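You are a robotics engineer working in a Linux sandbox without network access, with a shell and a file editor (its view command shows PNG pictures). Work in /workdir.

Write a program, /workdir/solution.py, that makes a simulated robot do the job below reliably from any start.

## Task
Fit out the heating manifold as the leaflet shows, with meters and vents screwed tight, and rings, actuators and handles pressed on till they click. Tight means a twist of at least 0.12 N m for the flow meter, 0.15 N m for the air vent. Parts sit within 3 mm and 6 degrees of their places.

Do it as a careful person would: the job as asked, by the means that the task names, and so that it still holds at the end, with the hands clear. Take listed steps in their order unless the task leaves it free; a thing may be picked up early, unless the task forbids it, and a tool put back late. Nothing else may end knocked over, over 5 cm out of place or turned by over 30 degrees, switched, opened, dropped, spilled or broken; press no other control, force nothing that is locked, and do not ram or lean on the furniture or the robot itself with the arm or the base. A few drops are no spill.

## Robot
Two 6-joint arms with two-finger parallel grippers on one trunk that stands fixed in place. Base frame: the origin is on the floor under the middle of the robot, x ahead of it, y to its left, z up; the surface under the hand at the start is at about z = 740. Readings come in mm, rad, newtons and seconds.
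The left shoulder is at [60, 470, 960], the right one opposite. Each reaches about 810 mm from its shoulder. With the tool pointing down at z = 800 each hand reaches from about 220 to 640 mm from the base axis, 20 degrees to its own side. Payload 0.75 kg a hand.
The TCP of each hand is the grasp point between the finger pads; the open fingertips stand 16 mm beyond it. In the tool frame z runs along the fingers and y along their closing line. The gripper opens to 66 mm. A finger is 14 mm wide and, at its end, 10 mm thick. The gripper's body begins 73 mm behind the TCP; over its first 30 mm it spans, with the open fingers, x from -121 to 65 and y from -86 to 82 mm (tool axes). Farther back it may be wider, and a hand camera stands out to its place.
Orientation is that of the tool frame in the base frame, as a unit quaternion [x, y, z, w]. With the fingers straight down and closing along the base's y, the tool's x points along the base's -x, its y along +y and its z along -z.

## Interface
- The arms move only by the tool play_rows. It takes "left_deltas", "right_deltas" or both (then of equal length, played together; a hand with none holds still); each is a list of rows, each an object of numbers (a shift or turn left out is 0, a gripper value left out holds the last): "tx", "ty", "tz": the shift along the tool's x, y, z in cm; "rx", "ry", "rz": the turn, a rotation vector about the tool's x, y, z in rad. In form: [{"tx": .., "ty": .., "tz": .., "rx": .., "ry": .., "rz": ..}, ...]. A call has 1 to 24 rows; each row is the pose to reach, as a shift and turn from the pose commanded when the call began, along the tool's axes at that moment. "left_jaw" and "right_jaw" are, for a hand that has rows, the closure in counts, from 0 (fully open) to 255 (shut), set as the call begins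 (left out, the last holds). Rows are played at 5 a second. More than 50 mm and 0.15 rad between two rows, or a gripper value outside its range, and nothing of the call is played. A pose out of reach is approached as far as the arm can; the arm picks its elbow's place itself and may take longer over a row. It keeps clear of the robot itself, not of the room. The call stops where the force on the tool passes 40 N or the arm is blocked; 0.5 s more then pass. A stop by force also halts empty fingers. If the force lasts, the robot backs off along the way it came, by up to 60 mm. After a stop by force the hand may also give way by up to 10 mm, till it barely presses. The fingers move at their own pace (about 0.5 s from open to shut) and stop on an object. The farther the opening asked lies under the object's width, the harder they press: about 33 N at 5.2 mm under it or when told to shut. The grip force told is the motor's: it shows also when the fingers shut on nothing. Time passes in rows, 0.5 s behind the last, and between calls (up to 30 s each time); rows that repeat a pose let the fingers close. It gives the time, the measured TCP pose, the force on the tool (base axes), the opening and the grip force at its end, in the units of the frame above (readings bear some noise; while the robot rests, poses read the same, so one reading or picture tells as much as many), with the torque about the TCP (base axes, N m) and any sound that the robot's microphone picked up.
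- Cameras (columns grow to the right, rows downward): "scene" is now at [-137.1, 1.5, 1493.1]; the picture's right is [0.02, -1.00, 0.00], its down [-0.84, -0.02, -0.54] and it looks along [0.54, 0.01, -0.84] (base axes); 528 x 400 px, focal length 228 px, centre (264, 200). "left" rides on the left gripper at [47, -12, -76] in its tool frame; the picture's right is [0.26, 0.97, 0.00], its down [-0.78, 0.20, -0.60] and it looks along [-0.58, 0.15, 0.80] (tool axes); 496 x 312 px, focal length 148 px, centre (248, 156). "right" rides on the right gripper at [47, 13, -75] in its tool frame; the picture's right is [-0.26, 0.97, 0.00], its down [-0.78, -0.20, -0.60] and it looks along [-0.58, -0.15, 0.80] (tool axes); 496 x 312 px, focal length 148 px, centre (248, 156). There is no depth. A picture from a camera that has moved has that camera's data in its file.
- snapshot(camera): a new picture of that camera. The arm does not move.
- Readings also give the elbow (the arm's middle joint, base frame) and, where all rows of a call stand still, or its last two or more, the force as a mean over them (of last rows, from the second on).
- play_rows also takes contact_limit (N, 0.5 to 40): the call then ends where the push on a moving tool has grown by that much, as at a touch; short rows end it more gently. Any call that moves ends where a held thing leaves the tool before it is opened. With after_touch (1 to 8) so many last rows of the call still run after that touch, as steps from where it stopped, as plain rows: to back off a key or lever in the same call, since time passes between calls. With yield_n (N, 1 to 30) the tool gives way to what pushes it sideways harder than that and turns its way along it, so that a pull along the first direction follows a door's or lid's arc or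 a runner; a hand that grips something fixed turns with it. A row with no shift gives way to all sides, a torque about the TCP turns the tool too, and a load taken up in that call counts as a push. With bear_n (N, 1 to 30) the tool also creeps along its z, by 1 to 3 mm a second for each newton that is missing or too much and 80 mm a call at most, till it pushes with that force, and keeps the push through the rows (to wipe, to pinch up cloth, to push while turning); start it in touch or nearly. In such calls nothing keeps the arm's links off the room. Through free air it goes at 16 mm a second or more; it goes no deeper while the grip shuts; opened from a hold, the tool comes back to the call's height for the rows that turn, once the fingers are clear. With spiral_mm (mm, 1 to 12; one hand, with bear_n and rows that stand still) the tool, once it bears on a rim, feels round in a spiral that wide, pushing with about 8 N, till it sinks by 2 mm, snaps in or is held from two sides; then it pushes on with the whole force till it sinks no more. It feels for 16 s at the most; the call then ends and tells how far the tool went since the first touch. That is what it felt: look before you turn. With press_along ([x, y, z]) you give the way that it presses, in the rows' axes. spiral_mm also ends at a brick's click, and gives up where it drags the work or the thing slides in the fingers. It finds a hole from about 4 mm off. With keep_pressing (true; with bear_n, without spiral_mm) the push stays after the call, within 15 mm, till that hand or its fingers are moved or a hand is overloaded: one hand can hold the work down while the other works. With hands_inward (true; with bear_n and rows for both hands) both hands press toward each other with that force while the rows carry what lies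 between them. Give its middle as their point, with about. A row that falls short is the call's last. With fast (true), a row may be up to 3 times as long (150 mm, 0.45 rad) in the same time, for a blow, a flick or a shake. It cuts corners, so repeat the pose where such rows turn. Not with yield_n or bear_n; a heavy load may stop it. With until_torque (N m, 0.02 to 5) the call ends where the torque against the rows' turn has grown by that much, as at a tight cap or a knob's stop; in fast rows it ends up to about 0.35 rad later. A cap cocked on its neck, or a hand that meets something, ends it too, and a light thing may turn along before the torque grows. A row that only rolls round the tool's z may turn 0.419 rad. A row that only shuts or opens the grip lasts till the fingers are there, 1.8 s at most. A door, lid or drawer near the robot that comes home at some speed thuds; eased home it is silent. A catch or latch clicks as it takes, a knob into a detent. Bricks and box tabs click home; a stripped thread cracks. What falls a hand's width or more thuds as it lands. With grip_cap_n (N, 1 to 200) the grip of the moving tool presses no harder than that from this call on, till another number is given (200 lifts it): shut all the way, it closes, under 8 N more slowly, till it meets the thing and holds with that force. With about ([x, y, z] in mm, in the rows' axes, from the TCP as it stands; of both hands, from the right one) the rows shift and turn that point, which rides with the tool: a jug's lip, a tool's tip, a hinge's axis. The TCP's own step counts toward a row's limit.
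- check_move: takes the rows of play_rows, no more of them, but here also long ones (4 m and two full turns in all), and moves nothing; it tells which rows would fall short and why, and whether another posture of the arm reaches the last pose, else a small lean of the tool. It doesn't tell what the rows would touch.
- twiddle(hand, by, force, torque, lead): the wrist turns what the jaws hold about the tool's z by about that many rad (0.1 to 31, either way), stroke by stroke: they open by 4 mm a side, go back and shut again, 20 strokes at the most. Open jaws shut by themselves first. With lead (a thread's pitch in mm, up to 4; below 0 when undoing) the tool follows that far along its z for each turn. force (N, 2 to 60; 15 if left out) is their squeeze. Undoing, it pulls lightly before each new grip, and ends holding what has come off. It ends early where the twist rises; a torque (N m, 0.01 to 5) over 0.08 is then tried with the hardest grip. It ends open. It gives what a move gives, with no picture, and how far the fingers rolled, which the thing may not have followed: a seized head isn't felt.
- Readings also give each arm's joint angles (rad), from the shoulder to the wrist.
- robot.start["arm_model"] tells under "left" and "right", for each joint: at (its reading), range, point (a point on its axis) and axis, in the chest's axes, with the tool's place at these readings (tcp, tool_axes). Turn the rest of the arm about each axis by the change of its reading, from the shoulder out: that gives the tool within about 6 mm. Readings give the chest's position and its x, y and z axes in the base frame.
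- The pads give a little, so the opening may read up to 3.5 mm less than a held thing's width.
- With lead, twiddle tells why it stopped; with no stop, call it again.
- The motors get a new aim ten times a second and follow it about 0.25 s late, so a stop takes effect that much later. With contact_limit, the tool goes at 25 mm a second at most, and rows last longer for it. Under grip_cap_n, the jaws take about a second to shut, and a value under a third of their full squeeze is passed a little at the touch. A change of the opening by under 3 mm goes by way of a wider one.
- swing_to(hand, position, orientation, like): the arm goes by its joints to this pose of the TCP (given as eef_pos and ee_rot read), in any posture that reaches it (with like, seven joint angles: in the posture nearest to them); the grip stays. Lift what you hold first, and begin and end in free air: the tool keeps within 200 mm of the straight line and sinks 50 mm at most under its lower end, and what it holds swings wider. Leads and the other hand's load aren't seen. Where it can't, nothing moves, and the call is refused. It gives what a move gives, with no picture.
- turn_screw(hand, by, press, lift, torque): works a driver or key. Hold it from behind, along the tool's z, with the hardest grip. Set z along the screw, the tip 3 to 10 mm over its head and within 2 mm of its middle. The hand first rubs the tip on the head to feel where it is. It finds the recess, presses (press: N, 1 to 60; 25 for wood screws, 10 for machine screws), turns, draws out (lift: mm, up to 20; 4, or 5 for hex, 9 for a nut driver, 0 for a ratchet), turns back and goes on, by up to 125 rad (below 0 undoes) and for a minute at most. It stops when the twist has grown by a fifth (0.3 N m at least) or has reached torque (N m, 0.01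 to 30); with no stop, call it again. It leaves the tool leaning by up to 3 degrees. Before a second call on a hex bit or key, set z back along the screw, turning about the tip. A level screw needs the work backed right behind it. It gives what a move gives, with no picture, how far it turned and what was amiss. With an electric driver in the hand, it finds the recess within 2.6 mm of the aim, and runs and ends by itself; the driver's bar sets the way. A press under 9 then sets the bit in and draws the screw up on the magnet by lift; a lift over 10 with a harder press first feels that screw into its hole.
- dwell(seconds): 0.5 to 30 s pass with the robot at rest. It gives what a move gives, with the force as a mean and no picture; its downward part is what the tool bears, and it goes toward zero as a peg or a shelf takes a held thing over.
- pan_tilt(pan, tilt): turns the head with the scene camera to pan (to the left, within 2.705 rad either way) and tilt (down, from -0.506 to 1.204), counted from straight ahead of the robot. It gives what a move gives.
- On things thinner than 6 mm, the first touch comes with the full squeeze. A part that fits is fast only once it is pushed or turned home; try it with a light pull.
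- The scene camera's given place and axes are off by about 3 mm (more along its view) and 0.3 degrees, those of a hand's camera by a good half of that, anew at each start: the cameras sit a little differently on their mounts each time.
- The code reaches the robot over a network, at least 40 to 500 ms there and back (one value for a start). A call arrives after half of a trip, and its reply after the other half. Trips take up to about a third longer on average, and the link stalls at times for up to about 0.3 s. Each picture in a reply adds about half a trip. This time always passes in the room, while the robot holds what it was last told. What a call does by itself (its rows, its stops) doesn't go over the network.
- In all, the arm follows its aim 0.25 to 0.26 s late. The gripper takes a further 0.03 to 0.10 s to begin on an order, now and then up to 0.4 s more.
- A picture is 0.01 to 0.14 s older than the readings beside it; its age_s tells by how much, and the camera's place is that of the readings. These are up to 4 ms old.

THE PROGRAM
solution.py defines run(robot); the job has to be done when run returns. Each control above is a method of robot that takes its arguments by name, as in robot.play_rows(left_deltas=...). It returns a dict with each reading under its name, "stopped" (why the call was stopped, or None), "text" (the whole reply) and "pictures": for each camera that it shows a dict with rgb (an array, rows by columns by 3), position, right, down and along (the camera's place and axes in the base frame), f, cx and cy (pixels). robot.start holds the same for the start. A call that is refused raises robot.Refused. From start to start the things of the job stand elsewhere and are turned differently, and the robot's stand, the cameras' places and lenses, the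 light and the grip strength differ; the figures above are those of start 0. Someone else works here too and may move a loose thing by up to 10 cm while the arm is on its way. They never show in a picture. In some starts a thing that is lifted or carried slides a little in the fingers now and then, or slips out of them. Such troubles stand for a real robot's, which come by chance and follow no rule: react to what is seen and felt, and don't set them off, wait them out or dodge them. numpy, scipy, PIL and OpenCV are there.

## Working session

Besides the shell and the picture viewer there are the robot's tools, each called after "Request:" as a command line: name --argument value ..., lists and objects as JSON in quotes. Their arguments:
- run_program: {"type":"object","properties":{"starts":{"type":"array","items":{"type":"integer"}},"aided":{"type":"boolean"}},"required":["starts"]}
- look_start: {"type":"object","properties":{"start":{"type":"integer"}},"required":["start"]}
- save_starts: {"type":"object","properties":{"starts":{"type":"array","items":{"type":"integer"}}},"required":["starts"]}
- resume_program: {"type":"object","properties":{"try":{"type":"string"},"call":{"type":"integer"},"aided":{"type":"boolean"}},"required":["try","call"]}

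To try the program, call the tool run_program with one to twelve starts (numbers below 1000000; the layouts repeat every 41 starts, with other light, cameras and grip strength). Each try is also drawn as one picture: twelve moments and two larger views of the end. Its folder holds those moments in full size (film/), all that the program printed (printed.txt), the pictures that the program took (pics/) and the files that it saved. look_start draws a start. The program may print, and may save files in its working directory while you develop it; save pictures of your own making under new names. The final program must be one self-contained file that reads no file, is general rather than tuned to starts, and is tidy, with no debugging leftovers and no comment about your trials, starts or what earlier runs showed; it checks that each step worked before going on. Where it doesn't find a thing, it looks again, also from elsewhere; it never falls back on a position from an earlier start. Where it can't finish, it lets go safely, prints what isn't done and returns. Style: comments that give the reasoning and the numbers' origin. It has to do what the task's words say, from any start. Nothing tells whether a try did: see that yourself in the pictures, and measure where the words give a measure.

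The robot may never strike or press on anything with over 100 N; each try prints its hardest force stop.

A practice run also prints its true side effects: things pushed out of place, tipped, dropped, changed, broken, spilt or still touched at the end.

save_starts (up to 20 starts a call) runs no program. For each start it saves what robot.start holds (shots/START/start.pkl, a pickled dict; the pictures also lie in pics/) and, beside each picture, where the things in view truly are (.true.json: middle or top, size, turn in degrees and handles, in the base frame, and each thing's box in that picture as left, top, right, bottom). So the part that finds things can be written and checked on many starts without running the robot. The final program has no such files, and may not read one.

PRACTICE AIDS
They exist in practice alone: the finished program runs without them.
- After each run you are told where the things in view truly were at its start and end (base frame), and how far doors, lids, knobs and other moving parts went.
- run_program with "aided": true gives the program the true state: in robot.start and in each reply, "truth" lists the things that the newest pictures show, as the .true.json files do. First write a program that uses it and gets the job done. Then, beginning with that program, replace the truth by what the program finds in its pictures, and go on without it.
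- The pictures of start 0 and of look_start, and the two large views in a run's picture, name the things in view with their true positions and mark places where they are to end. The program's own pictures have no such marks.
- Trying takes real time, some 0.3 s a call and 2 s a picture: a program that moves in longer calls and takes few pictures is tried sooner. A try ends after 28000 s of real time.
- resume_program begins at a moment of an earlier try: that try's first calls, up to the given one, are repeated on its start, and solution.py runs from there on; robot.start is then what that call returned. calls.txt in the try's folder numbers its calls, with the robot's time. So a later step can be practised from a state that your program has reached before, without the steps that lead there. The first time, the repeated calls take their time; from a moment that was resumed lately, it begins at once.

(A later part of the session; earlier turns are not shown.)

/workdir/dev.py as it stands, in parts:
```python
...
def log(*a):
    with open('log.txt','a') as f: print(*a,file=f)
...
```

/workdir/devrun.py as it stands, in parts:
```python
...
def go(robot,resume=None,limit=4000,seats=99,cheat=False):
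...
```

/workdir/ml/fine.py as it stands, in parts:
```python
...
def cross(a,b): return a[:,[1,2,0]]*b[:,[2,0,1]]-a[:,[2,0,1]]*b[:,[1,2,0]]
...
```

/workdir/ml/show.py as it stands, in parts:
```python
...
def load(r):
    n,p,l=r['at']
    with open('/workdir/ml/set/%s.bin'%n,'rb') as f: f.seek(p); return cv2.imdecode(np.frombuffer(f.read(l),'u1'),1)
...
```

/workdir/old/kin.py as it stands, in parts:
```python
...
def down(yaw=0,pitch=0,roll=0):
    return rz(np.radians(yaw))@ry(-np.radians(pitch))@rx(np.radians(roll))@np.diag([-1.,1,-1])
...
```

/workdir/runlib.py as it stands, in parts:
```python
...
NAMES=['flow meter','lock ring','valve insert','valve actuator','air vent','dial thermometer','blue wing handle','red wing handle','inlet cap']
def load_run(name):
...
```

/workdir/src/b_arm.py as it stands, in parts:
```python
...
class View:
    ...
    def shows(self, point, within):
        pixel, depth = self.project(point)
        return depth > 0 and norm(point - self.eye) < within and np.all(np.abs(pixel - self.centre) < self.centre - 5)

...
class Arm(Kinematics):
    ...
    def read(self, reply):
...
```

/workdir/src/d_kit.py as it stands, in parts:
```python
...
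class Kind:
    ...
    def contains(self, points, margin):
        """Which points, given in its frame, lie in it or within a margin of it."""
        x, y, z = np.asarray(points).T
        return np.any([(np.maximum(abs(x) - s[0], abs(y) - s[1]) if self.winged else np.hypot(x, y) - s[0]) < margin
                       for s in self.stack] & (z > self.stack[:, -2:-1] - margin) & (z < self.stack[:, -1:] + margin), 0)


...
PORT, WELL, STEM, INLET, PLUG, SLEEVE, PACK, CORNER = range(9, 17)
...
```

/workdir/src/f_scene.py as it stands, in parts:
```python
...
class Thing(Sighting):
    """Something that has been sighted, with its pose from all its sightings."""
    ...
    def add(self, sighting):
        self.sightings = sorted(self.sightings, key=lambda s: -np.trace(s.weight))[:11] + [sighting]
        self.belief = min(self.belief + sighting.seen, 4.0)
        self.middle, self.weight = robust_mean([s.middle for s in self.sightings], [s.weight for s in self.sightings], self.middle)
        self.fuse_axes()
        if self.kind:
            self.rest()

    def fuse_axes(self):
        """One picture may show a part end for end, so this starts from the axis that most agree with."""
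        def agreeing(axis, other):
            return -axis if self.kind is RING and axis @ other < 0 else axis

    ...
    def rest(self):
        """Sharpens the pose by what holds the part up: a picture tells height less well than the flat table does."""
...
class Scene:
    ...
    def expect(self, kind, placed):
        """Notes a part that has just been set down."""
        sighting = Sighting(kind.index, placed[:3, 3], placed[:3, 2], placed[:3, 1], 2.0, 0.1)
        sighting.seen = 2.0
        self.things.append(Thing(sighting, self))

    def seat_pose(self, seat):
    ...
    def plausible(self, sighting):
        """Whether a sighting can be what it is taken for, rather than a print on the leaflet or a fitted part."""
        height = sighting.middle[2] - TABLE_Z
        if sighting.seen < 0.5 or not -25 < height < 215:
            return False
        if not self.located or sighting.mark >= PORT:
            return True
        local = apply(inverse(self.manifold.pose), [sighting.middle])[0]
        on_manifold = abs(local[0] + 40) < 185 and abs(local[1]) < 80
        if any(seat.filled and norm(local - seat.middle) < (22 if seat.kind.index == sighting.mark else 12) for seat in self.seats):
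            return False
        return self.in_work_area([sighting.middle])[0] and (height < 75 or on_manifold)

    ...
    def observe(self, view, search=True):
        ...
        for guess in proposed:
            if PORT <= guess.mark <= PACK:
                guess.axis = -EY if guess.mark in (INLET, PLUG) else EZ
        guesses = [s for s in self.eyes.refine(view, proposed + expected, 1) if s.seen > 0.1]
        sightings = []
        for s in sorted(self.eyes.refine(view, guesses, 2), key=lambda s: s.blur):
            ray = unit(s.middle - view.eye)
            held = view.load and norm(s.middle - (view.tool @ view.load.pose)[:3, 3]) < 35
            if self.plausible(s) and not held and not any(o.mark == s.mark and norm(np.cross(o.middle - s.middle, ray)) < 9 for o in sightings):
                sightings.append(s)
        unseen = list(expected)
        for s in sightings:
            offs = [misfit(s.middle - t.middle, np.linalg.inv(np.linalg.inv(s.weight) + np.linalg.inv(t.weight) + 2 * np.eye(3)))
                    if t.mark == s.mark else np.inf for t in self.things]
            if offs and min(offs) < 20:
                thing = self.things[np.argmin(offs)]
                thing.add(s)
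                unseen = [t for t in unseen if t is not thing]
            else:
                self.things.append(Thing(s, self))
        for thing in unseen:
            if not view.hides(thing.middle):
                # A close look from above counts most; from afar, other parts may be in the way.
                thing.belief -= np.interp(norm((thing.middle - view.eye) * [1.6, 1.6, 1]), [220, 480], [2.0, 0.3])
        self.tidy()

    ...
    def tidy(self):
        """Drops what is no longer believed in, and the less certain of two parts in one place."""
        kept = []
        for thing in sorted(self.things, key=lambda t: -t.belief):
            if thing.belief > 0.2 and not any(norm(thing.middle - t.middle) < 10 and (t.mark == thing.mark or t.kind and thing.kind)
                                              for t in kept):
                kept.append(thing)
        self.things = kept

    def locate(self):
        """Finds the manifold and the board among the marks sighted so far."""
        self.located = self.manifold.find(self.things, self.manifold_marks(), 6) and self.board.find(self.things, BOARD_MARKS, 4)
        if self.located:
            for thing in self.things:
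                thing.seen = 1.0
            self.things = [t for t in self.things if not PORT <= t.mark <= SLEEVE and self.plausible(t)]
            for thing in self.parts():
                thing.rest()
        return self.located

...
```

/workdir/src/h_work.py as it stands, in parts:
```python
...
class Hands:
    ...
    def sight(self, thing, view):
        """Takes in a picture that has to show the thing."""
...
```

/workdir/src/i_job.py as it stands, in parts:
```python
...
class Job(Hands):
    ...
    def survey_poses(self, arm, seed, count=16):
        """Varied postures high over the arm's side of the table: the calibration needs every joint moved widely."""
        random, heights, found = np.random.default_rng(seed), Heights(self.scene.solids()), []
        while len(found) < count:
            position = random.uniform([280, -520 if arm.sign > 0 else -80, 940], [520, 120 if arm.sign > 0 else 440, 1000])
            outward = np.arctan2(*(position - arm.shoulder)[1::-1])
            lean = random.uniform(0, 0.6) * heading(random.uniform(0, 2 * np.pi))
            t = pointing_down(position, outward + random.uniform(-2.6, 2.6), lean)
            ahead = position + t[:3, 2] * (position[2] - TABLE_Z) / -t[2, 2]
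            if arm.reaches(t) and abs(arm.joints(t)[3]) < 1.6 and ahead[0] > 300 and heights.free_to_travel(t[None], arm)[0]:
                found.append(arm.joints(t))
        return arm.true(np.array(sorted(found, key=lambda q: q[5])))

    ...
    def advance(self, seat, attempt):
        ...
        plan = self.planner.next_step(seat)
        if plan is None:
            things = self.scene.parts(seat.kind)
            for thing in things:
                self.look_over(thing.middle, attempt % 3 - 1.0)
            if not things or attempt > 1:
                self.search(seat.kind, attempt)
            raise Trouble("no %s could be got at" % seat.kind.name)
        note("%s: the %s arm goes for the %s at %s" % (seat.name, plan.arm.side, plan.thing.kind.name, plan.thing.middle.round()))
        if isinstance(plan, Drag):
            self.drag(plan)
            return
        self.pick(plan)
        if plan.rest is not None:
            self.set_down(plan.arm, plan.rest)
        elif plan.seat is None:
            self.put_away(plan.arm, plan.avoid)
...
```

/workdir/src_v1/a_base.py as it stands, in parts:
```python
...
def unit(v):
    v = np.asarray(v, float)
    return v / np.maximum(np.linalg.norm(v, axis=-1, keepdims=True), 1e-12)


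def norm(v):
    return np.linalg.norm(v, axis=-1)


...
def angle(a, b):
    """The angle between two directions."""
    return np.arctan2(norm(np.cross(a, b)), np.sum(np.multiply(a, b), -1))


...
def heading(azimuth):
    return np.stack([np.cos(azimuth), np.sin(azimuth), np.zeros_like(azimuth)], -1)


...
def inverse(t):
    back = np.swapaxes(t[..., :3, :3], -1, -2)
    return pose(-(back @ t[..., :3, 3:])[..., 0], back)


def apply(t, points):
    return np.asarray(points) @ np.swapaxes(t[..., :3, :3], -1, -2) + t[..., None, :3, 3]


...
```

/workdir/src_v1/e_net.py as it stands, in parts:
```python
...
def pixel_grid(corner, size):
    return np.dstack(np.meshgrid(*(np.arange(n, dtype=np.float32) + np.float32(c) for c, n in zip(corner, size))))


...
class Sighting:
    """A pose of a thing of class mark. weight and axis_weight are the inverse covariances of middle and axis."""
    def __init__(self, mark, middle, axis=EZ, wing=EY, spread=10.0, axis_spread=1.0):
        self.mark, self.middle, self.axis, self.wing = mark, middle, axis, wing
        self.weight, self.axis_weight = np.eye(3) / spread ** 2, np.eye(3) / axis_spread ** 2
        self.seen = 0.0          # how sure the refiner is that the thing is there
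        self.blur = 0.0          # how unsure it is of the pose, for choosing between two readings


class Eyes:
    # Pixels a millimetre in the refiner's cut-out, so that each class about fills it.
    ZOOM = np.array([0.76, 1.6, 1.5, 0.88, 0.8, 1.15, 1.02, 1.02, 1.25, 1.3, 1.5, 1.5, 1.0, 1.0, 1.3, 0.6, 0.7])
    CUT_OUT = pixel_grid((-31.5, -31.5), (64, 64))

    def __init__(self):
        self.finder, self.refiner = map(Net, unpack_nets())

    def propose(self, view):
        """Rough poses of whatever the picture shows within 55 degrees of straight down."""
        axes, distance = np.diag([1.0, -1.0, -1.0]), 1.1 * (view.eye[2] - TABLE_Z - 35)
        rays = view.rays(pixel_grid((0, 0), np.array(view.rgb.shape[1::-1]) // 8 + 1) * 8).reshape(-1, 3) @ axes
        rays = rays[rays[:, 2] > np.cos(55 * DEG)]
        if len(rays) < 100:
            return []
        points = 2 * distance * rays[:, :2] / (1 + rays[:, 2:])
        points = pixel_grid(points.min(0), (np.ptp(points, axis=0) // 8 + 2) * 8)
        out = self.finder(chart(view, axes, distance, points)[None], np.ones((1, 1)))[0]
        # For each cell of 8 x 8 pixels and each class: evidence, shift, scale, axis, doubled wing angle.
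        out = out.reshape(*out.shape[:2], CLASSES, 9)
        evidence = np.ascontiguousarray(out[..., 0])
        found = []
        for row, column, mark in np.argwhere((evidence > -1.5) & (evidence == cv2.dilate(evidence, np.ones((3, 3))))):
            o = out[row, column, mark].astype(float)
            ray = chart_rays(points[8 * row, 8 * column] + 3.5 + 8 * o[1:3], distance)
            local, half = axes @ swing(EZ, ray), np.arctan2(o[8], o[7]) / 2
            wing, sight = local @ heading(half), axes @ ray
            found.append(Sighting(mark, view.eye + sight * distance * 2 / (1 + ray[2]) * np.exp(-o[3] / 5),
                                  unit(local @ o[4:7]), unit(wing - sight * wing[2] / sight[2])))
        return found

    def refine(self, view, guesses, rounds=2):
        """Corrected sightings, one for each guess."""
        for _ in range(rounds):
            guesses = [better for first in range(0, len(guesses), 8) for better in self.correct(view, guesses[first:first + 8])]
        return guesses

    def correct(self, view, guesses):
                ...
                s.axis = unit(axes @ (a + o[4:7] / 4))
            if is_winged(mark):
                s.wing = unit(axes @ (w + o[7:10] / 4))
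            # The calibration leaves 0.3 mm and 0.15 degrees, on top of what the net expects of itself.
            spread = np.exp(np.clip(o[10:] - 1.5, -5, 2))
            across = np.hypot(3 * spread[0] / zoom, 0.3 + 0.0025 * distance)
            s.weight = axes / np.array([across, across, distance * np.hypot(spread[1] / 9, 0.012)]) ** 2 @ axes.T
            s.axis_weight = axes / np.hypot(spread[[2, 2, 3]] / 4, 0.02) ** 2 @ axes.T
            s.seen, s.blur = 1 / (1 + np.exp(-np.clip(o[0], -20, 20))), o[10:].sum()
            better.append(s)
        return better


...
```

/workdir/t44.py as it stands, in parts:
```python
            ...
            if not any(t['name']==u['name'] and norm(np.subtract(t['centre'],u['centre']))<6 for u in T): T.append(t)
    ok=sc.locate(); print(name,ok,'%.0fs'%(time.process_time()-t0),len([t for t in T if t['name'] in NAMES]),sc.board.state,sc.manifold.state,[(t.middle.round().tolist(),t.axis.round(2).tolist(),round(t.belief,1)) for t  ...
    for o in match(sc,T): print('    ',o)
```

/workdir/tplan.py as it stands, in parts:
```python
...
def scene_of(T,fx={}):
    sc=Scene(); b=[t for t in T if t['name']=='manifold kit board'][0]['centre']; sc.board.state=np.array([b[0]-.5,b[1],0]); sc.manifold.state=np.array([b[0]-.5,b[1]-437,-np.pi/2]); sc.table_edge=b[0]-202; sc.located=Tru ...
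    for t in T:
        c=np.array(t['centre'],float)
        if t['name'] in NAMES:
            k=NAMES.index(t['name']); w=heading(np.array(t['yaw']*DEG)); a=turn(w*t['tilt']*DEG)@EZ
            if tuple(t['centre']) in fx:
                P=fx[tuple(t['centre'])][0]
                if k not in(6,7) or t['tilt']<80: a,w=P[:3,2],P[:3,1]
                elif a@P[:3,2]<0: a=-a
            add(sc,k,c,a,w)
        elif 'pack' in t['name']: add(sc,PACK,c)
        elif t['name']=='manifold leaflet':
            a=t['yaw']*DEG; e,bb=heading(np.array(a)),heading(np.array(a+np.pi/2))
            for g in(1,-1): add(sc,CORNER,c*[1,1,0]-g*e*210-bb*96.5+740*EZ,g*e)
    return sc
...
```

```bash
cd /workdir; python - <<'E'
import re
s=open('src/e_net.py').read()
s=s.replace("""                                  unit(local @ o[4:7]), unit(wing - sight * wing[2] / sight[2])))
        return found""","""                                  unit(local @ o[4:7]), unit(wing - sight * wing[2] / sight[2])))
            found[-1].evidence = o[0]
        return found""")
s=s.replace("""        self.seen = 0.0          # how sure""","""        self.evidence = -3.0     # the finder's log odds for it
        self.seen = 0.0          # how sure""")
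s=s.replace("""            s.seen, s.blur = 1 / (1 + np.exp(-np.clip(o[0], -20, 20))), o[10:].sum()
""","""            s.evidence, s.seen, s.blur = guess.evidence, 1 / (1 + np.exp(-np.clip(o[0], -20, 20))), o[10:].sum()
""")
open('src/e_net.py','w').write(s)
E
cat dataA.py | head -60; cat > t45.py <<'E'
"""finder evidence of true and false proposals"""
from runlib import *
E=Eyes(); rows=[]
for name in sys.argv[1:]:
    arms,V=load_run(name); T=[]
    S=[v for v in V if v.tag=='survey']
    for v in S:
        for t in v.truth or []:
            if not any(t['name']==u['name'] and norm(np.subtract(t['centre'],u['centre']))<6 for u in T): T.append(t)
    B=[t for t in T if t['name']=='manifold kit board'][0]['centre']; Lf=[t for t in T if t['name']=='manifold leaflet']
    C=[]
    if Lf:
        t=Lf[0]; a=t['yaw']*DEG; e,b=heading(np.array(a)),heading(np.array(a+np.pi/2)); C=[np.array(t['centre'])*[1,1,0]-g*e*210-b*96.5+740*EZ for g in(1,-1)]
    for v in S:
        P=[p for p in E.propose(v) if p.mark<PORT or p.mark==CORNER]; R=E.refine(v,P,3)
        for p,r in zip(P,R):
            c=C if p.mark==CORNER else [t['centre'] for t in T if t['name']==NAMES[p.mark]]
            d=min([norm(np.cross(x-v.eye,unit(r.middle-v.eye))) for x in c]+[99]); b=r.middle-B
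            rows.append([p.mark,p.evidence,r.seen,d,norm(r.middle-v.eye),b[0],b[1],r.middle[2]-740,r.blur,norm(np.cross(p.middle-v.eye,unit(r.middle-v.eye)))])
rows=np.array(rows); pickle.dump(rows,open('v/t45.pkl','wb'))
E
time python t45.py 025_start104 025_start107 025_start108 025_start110 025_start118 025_start120 026_start101 026_start103; python - <<'E'
import pickle,numpy as np
np.set_printoptions(linewidth=200,suppress=True,precision=2)
R=pickle.load(open('/workdir/v/t45.pkl','rb'))
area=(R[:,6]>-642)&(R[:,6]<400)&(R[:,5]<330)
for tag,m in(('parts',R[:,0]<9),('corner',R[:,0]==16)):
    t=R[:,3]<14
    e=[-1.5,-1,-.5,0,.5,1,2,3,20]
    print(tag,'true ',np.histogram(R[m&t&area,1],e)[0],'false',np.histogram(R[m&~t&area,1],e)[0],'false&seen',np.histogram(R[m&~t&area&(R[:,2]>.5),1],e)[0], 'true&unseen',np.histogram(R[m&t&area&(R[:,2]<.5),1],e)[0])
E
```

```text
from dev import *
class DV(View):
    load=None
    def __init__(s,d,arms):
        s.__dict__.update(d); s.arm=arms[d['side']=='right']; s.centre=np.array([247.5,155.5]); s.place()
    @property
    def rgb(s):
        if '_rgb' not in s.__dict__: s._rgb=cv2.imdecode(s.png,1)
        return s._rgb
def loadA(start):
    D=pickle.load(open('/workdir/data/A%d.pkl'%start,'rb')); arms=[Kinematics(s,*a) for s,a in zip(('left','right'),D['arms'])]
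    V=[DV(d,arms) for d in D['views']]; things=[]
    for t in D['first']+[t for v in V for t in v.truth]:
        if not any(t['name']==u['name'] and norm(np.subtract(t['centre'],u['centre']))<6 for u in things): things.append(t)
    return arms,V,things
def loadC(s):
    arms,V,T=loadA(s); f='/workdir/data/C%d.pkl'%s
    if not os.path.exists(f):
        S=[v for v in V if v.tag=='survey']; calibrate(arms,S+[v for v in V if v.tag=='near'][::3])
        for v in V: v.place()
        from gauge import gauge
        pickle.dump(([a.unknowns for a in arms],gauge(V,T)),open(f,'wb'))
    u,G=pickle.load(open(f,'rb'))
    for a,x in zip(arms,u): a.calibrate(x)
    for v in V: v.place()
    return arms,V,T,G
parts true  [  28   27   25   24   36   51   81 1580] false [215 131  73  42  23  19   7   4] false&seen [184 121  67  39  23  18   7   4] true&unseen [0 0 0 1 0 0 0 0]
corner true  [  5   7   2   2   4  10  11 132] false [175 104  72  63  37  66  38   4] false&seen [158 100  71  62  37  65  38   4] true&unseen [1 0 0 0 0 1 0 0]
real	0m39.009s
user	0m37.866s
sys	0m0.598s
```

```bash
cd /workdir; python - <<'E'
import pickle,numpy as np,cv2
np.set_printoptions(linewidth=200,suppress=True,precision=0)
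R=pickle.load(open('/workdir/v/t45.pkl','rb'))
im=np.full((500,1000,3),255,'u1')
f=lambda x,y:(int(450-y*.6),int(400-x*.6))
cv2.rectangle(im,f(-132,-170),f(132,170),(0,0,0)); cv2.rectangle(im,f(-70,-243),f(70,-564),(0,0,0))
for r in R:
    if r[0]==16 and r[1]>0.5: cv2.circle(im,f(r[5],r[6]),int(1+r[1]),(0,160,0) if r[3]<14 else (0,0,255) if abs(r[7])<25 else (255,150,0),1)
    if r[0]<9 and r[1]>0.5 and r[3]>14: cv2.putText(im,str(int(r[0])),f(r[5],r[6]),0,.35,(200,0,200))
cv2.imwrite('v/a.png',im)
E
cat v/tplan.txt | tail -20
```

```text
(no output)
```

View /workdir/v/a.png

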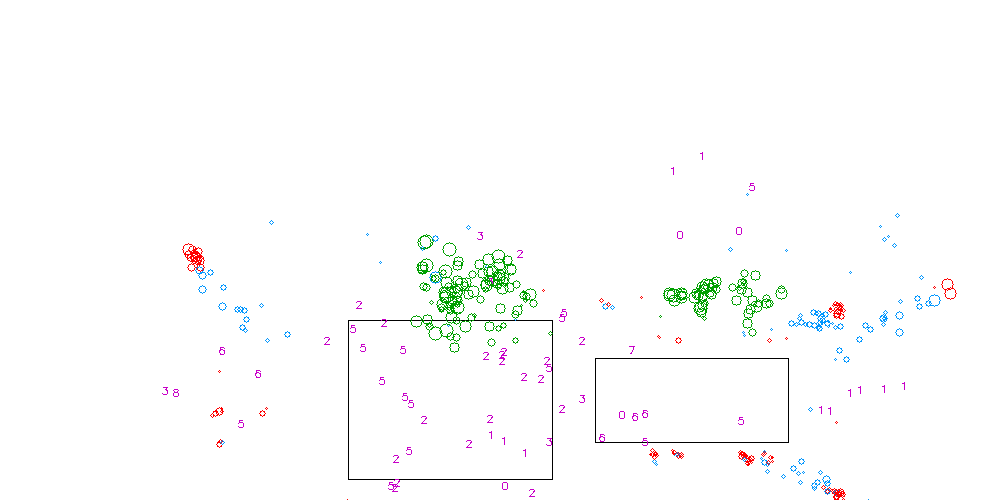

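```bash
cd /workdir; python - <<'E'
s=open('src/f_scene.py').read()
def rep(a,b):
    global s
    assert s.count(a)==1,a
    s=s.replace(a,b)
rep("""        self.belief = min(self.belief + sighting.seen, 4.0)
""","""        # True things mostly get log odds over 3 from the finder, look-alikes under 1.
        self.belief = min(self.belief + np.clip(sighting.evidence / 3, 0, 1), 4.0)
""")
rep("""        if self.kind:
            self.rest()

    def fuse_axes""","""        if self.kind:
            self.rest()
        elif self.mark == CORNER:
            covariance = np.linalg.inv(self.weight)
            self.middle = self.middle + covariance[2] * (TABLE_Z - self.middle[2]) / covariance[2, 2]

    def fuse_axes""")
rep("""        sighting = Sighting(kind.index, placed[:3, 3], placed[:3, 2], placed[:3, 1], 2.0, 0.1)
        sighting.seen = 2.0
        self.things.append(Thing(sighting, self))
""","""        self.things.append(Thing(Sighting(kind.index, placed[:3, 3], placed[:3, 2], placed[:3, 1], 2.0, 0.1), self))
        self.things[-1].belief = 2.5
""")
rep("""        if sighting.seen < 0.5 or not -25 < height < 215:
            return False
        if not self.located or sighting.mark >= PORT:
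            return True
        local = apply(inverse(self.manifold.pose), [sighting.middle])[0]
""","""        if not -25 < height < (35 if sighting.mark == CORNER else 215):
            return False
        if not self.located:
            return True
        local = apply(inverse(self.manifold.pose), [sighting.middle])[0]
        if sighting.mark >= PORT:
            return sighting.mark != CORNER or (-760 < local[0] < 160 and local[1] > 90)
""")
rep("""            if self.plausible(s) and not held and not any(o.mark == s.mark and norm(np.cross(o.middle - s.middle, ray)) < 9 for o in sightings):
                sightings.append(s)
        unseen = list(expected)
""","""            if s.seen > 0.5 and self.plausible(s) and not held:
                twin = next((o for o in sightings if o.mark == s.mark and norm(np.cross(o.middle - s.middle, ray)) < 9), s)
                twin.evidence = max(twin.evidence, s.evidence)
                sightings += [s] * (twin is s)
        unseen = list(expected)
""")
rep("""                thing.add(s)
                unseen = [t for t in unseen if t is not thing]
            else:
                self.things.append(Thing(s, self))
""","""                thing.add(s)
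                # The refiner alone takes too much for what it is told to expect, so the finder has to agree where it looks.
                if s.evidence > -1.5 or angle(thing.middle - view.eye, -EZ) > Eyes.CONE - 4 * DEG:
                    unseen = [t for t in unseen if t is not thing]
            elif s.evidence > 0.7:
                self.things.append(Thing(s, self))
""")
rep("""                thing.belief -= np.interp(norm((thing.middle - view.eye) * [1.6, 1.6, 1]), [220, 480], [2.0, 0.3])
""","""                thing.belief -= np.interp(norm((thing.middle - view.eye) * [1.6, 1.6, 1]), [220, 480], [1.6, 0.25])
""")
rep("""        kept = []
        for thing in sorted(self.things, key=lambda t: -t.belief):
            if thing.belief > 0.2 and not any(norm(thing.middle - t.middle) < 10 and (t.mark == thing.mark or t.kind and thing.kind)
                                              for t in kept):
                kept.append(thing)
""","""        def clash(thing, surer):
            if thing.kind and surer.kind:
                return surer.kind.contains(apply(inverse(surer.pose), [thing.middle]), 3)[0]
            return thing.mark == surer.mark and norm(thing.middle - surer.middle) < (10 if thing.mark < PACK else 30)

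        kept = []
        for thing in sorted(self.things, key=lambda t: -t.belief):
            if thing.belief > 0.2 and not any(norm(thing.middle - t.middle) < 45 and clash(thing, t) for t in kept):
                kept.append(thing)
""")
rep("""            for thing in self.things:
                thing.seen = 1.0
""","")
open('src/f_scene.py','w').write(s)
s=open('src/e_net.py').read()
rep("""    CUT_OUT = pixel_grid((-31.5, -31.5), (64, 64))
""","""    CUT_OUT = pixel_grid((-31.5, -31.5), (64, 64))
    CONE = 55 * DEG      # the finder looks this far from straight down
""")
rep("whatever the picture shows within 55 degrees of straight down.","whatever the picture shows.")
rep("np.cos(55 * DEG)","np.cos(self.CONE)")
open('src/e_net.py','w').write(s)
s=open('t44.py').read()
rep("[(t.middle.round().tolist(),t.axis.round(2).tolist(),round(t.belief,1)) for t in sc.things if t.mark==CORNER],'packs',[(t.middle.round().tolist(),round(t.belief,1)) for t in sc.things if t.mark==PACK])","[(t.middle[:2].round().tolist(),round(t.belief,1)) for t in sc.things if t.mark==CORNER][:6],'true',[(np.array(t['centre'][:2])-g*210*heading(np.array(t['yaw']*DEG))[:2]-96.5*heading(np.array(t['yaw']*DEG+np.pi/2))[:2]).round() for t in T if t['name']=='manifold leaflet' for g in(1,-1)],'packs',sum(t.mark==PACK for t in sc.things))")
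open('t44.py','w').write(s)
E
python t44.py 025_start104 025_start107 025_start108 025_start110 025_start118 025_start120 025_start124 025_start125 026_start101 026_start103 026_start121 | cut -c1-260
```

```text
025_start104 True 11s 20 [455.66  95.55   0.  ] [ 456.57 -341.49    4.71] [([671.0, 138.0], 4.0), ([618.0, -279.0], np.float64(3.4)), ([553.0, -245.0], np.float64(0.3))] true [array([666., 135.]), array([ 615., -282.])] packs 2
     FALSE flow meter [ 738. -290.  791.] b0.3 n2
025_start107 True 12s 20 [505.58 103.33   0.  ] [ 507.46 -334.61    4.72] [([669.0, 89.0], 4.0), ([684.0, -329.0], 4.0), ([680.0, -162.0], np.float64(0.4))] true [array([666.,  81.]), array([ 681., -339.])] packs 2
     FALSE actuator [604. 233. 733.] b1.0 n1
     FALSE actuator [424. -62. 770.] b0.3 n1
025_start108 True 9s 20 [449.19 144.33  -0.  ] [ 448.56 -292.81    4.71] [([654.0, 57.0], 4.0), ([609.0, -359.0], np.float64(4.0))] true [array([658.,  57.]), array([ 614., -361.])] packs 2
     FALSE actuator [540. 146. 743.] b1.0 n1
     FALSE thermometer [485. 164. 723.] b1.0 n1
     FALSE flow meter [ 422. -136.  830.] b0.9 n1
025_start110 True 10s 20 [503.67  94.75   0.  ] [ 503.94 -342.82    4.71] [([676.0, -35.0], np.float64(3.8)), ([690.0, -453.0], np.float64(1.8))] true [array([676., -34.]), array([ 691., -454.])] packs 2
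025_start118 True 10s 20 [454.75  91.46  -0.  ] [ 454.45 -345.46    4.71] [([614.0, 101.0], 4.0), ([630.0, -317.0], 4.0), ([622.0, -159.0], np.float64(0.6)), ([553.0, -251.0], np.float64(0.3))] true [array([613., 108.]), array([ 628., -312.])] packs 2
025_start120 True 8s 20 [502.37  99.81   0.01] [ 506.95 -337.13    4.72] [([709.0, 87.0], np.float64(4.0)), ([678.0, -337.0], np.float64(4.0))] true [array([709.,  77.]), array([ 673., -342.])] packs 2
     MISS inlet cap [664.0, 243.0, 750.0] 0
     FALSE inlet cap [648. 247. 765.] b2.5 n3
     FALSE inlet cap [654. -28. 727.] b1.1 n2
025_start124 True 9s 20 [451.57 145.76  -0.  ] [ 451.71 -291.55    4.71] [([639.0, 41.0], 4.0), ([642.0, -376.0], np.float64(3.8)), ([548.0, -236.0], np.float64(0.4))] true [array([642.,  43.]), array([ 642., -377.])] packs 2
     FALSE flow meter [ 431. -142.  823.] b0.5 n1
025_start125 True 11s 20 [447.4  145.24   0.01] [ 450.09 -292.44    4.72] [([655.0, -302.0], 4.0), ([608.0, 116.0], np.float64(3.5))] true [array([613., 116.]), array([ 657., -302.])] packs 2
     FALSE flow meter [ 427. -142.  824.] b0.4 n1
     FALSE air vent [496.  65. 750.] b0.2 n1
026_start101 True 10s 20 [403.91  95.33  -0.  ] [ 403.68 -341.77    4.71] [([602.0, -394.0], 4.0), ([599.0, 24.0], 4.0), ([500.0, -288.0], np.float64(0.4))] true [array([598.,  25.]), array([ 605., -395.])] packs 2
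     poor valve actuator [570.0, 205.0, 760.0] tilt 70/90 b4.0
     poor air vent [571.0, -47.0, 755.0] tilt 62/85 b4.0
     FALSE valve insert [297. 192. 757.] b0.7 n1
026_start103 True 9s 20 [501.49 139.    -0.01] [ 496.81 -297.63    4.7 ] [([676.0, 157.0], np.float64(3.8)), ([662.0, -265.0], np.float64(1.5))] true [array([674., 164.]), array([ 667., -256.])] packs 2
     FALSE blue handle [607. -62. 766.] b2.3 n3
     FALSE valve insert [571.  61. 758.] b0.5 n1
     FALSE inlet cap [470. 123. 724.] b0.3 n1
026_start121 True 11s 20 [459.   139.03  -0.01] [ 454.26 -297.88    4.7 ] [([675.0, 148.0], np.float64(4.0)), ([665.0, -272.0], np.float64(3.8)), ([678.0, 108.0], np.float64(0.5)), ([664.0, -112.0], np.float64(0.3))] true [array([669., 157.]), array([ 662., -2
     poor flow meter [263.0, 34.0, 749.0] tilt 68/100 b4.0
     poor blue wing handle [338.0, -48.0, 747.0] tilt 61/90 b3.9
     FALSE blue handle [344. -63. 763.] b2.0 n6
     FALSE flow meter [ 434. -149.  826.] b1.0 n1
     FALSE valve insert [292.  30. 758.] b0.3 n1
```

```bash
cd /workdir; pkill -f tplan.py; cat v/tplan.txt | cut -c1-200 | tail; cat > solution.py <<'E'
import sys; sys.path.insert(0,'/workdir')
from devrun import go
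def run(robot): go(robot,limit=2400)
E
cat > lg.py <<'E'
"""summary of runs: python lg.py 027"""
import sys,glob,re
for d in sorted(glob.glob('/workdir/runs/%s*'%sys.argv[1])):
    try: L=open(d+'/log.txt').read().split('\n')
    except FileNotFoundError: continue
    print('==',d.split('/')[-1],'done',sum('] DONE' in l for l in L),'picks',sum('goes for' in l for l in L))
    last=None;n=0
    for l in L:
        b=l.partition('] ')[2] if l.startswith('[') else l
        if not l or b.startswith(('  ','twist','DONE','calibration','board ')) or 'goes for' in b: continue
        if b==last: n+=1; continue
        if n: print('      x',n+1)
        last=b;n=0; print('  ',re.sub(r' t\d+ c\d+\]',']',l)[:170] if 'END' not in l else l[:170])
E
```

```text
(no output)
```

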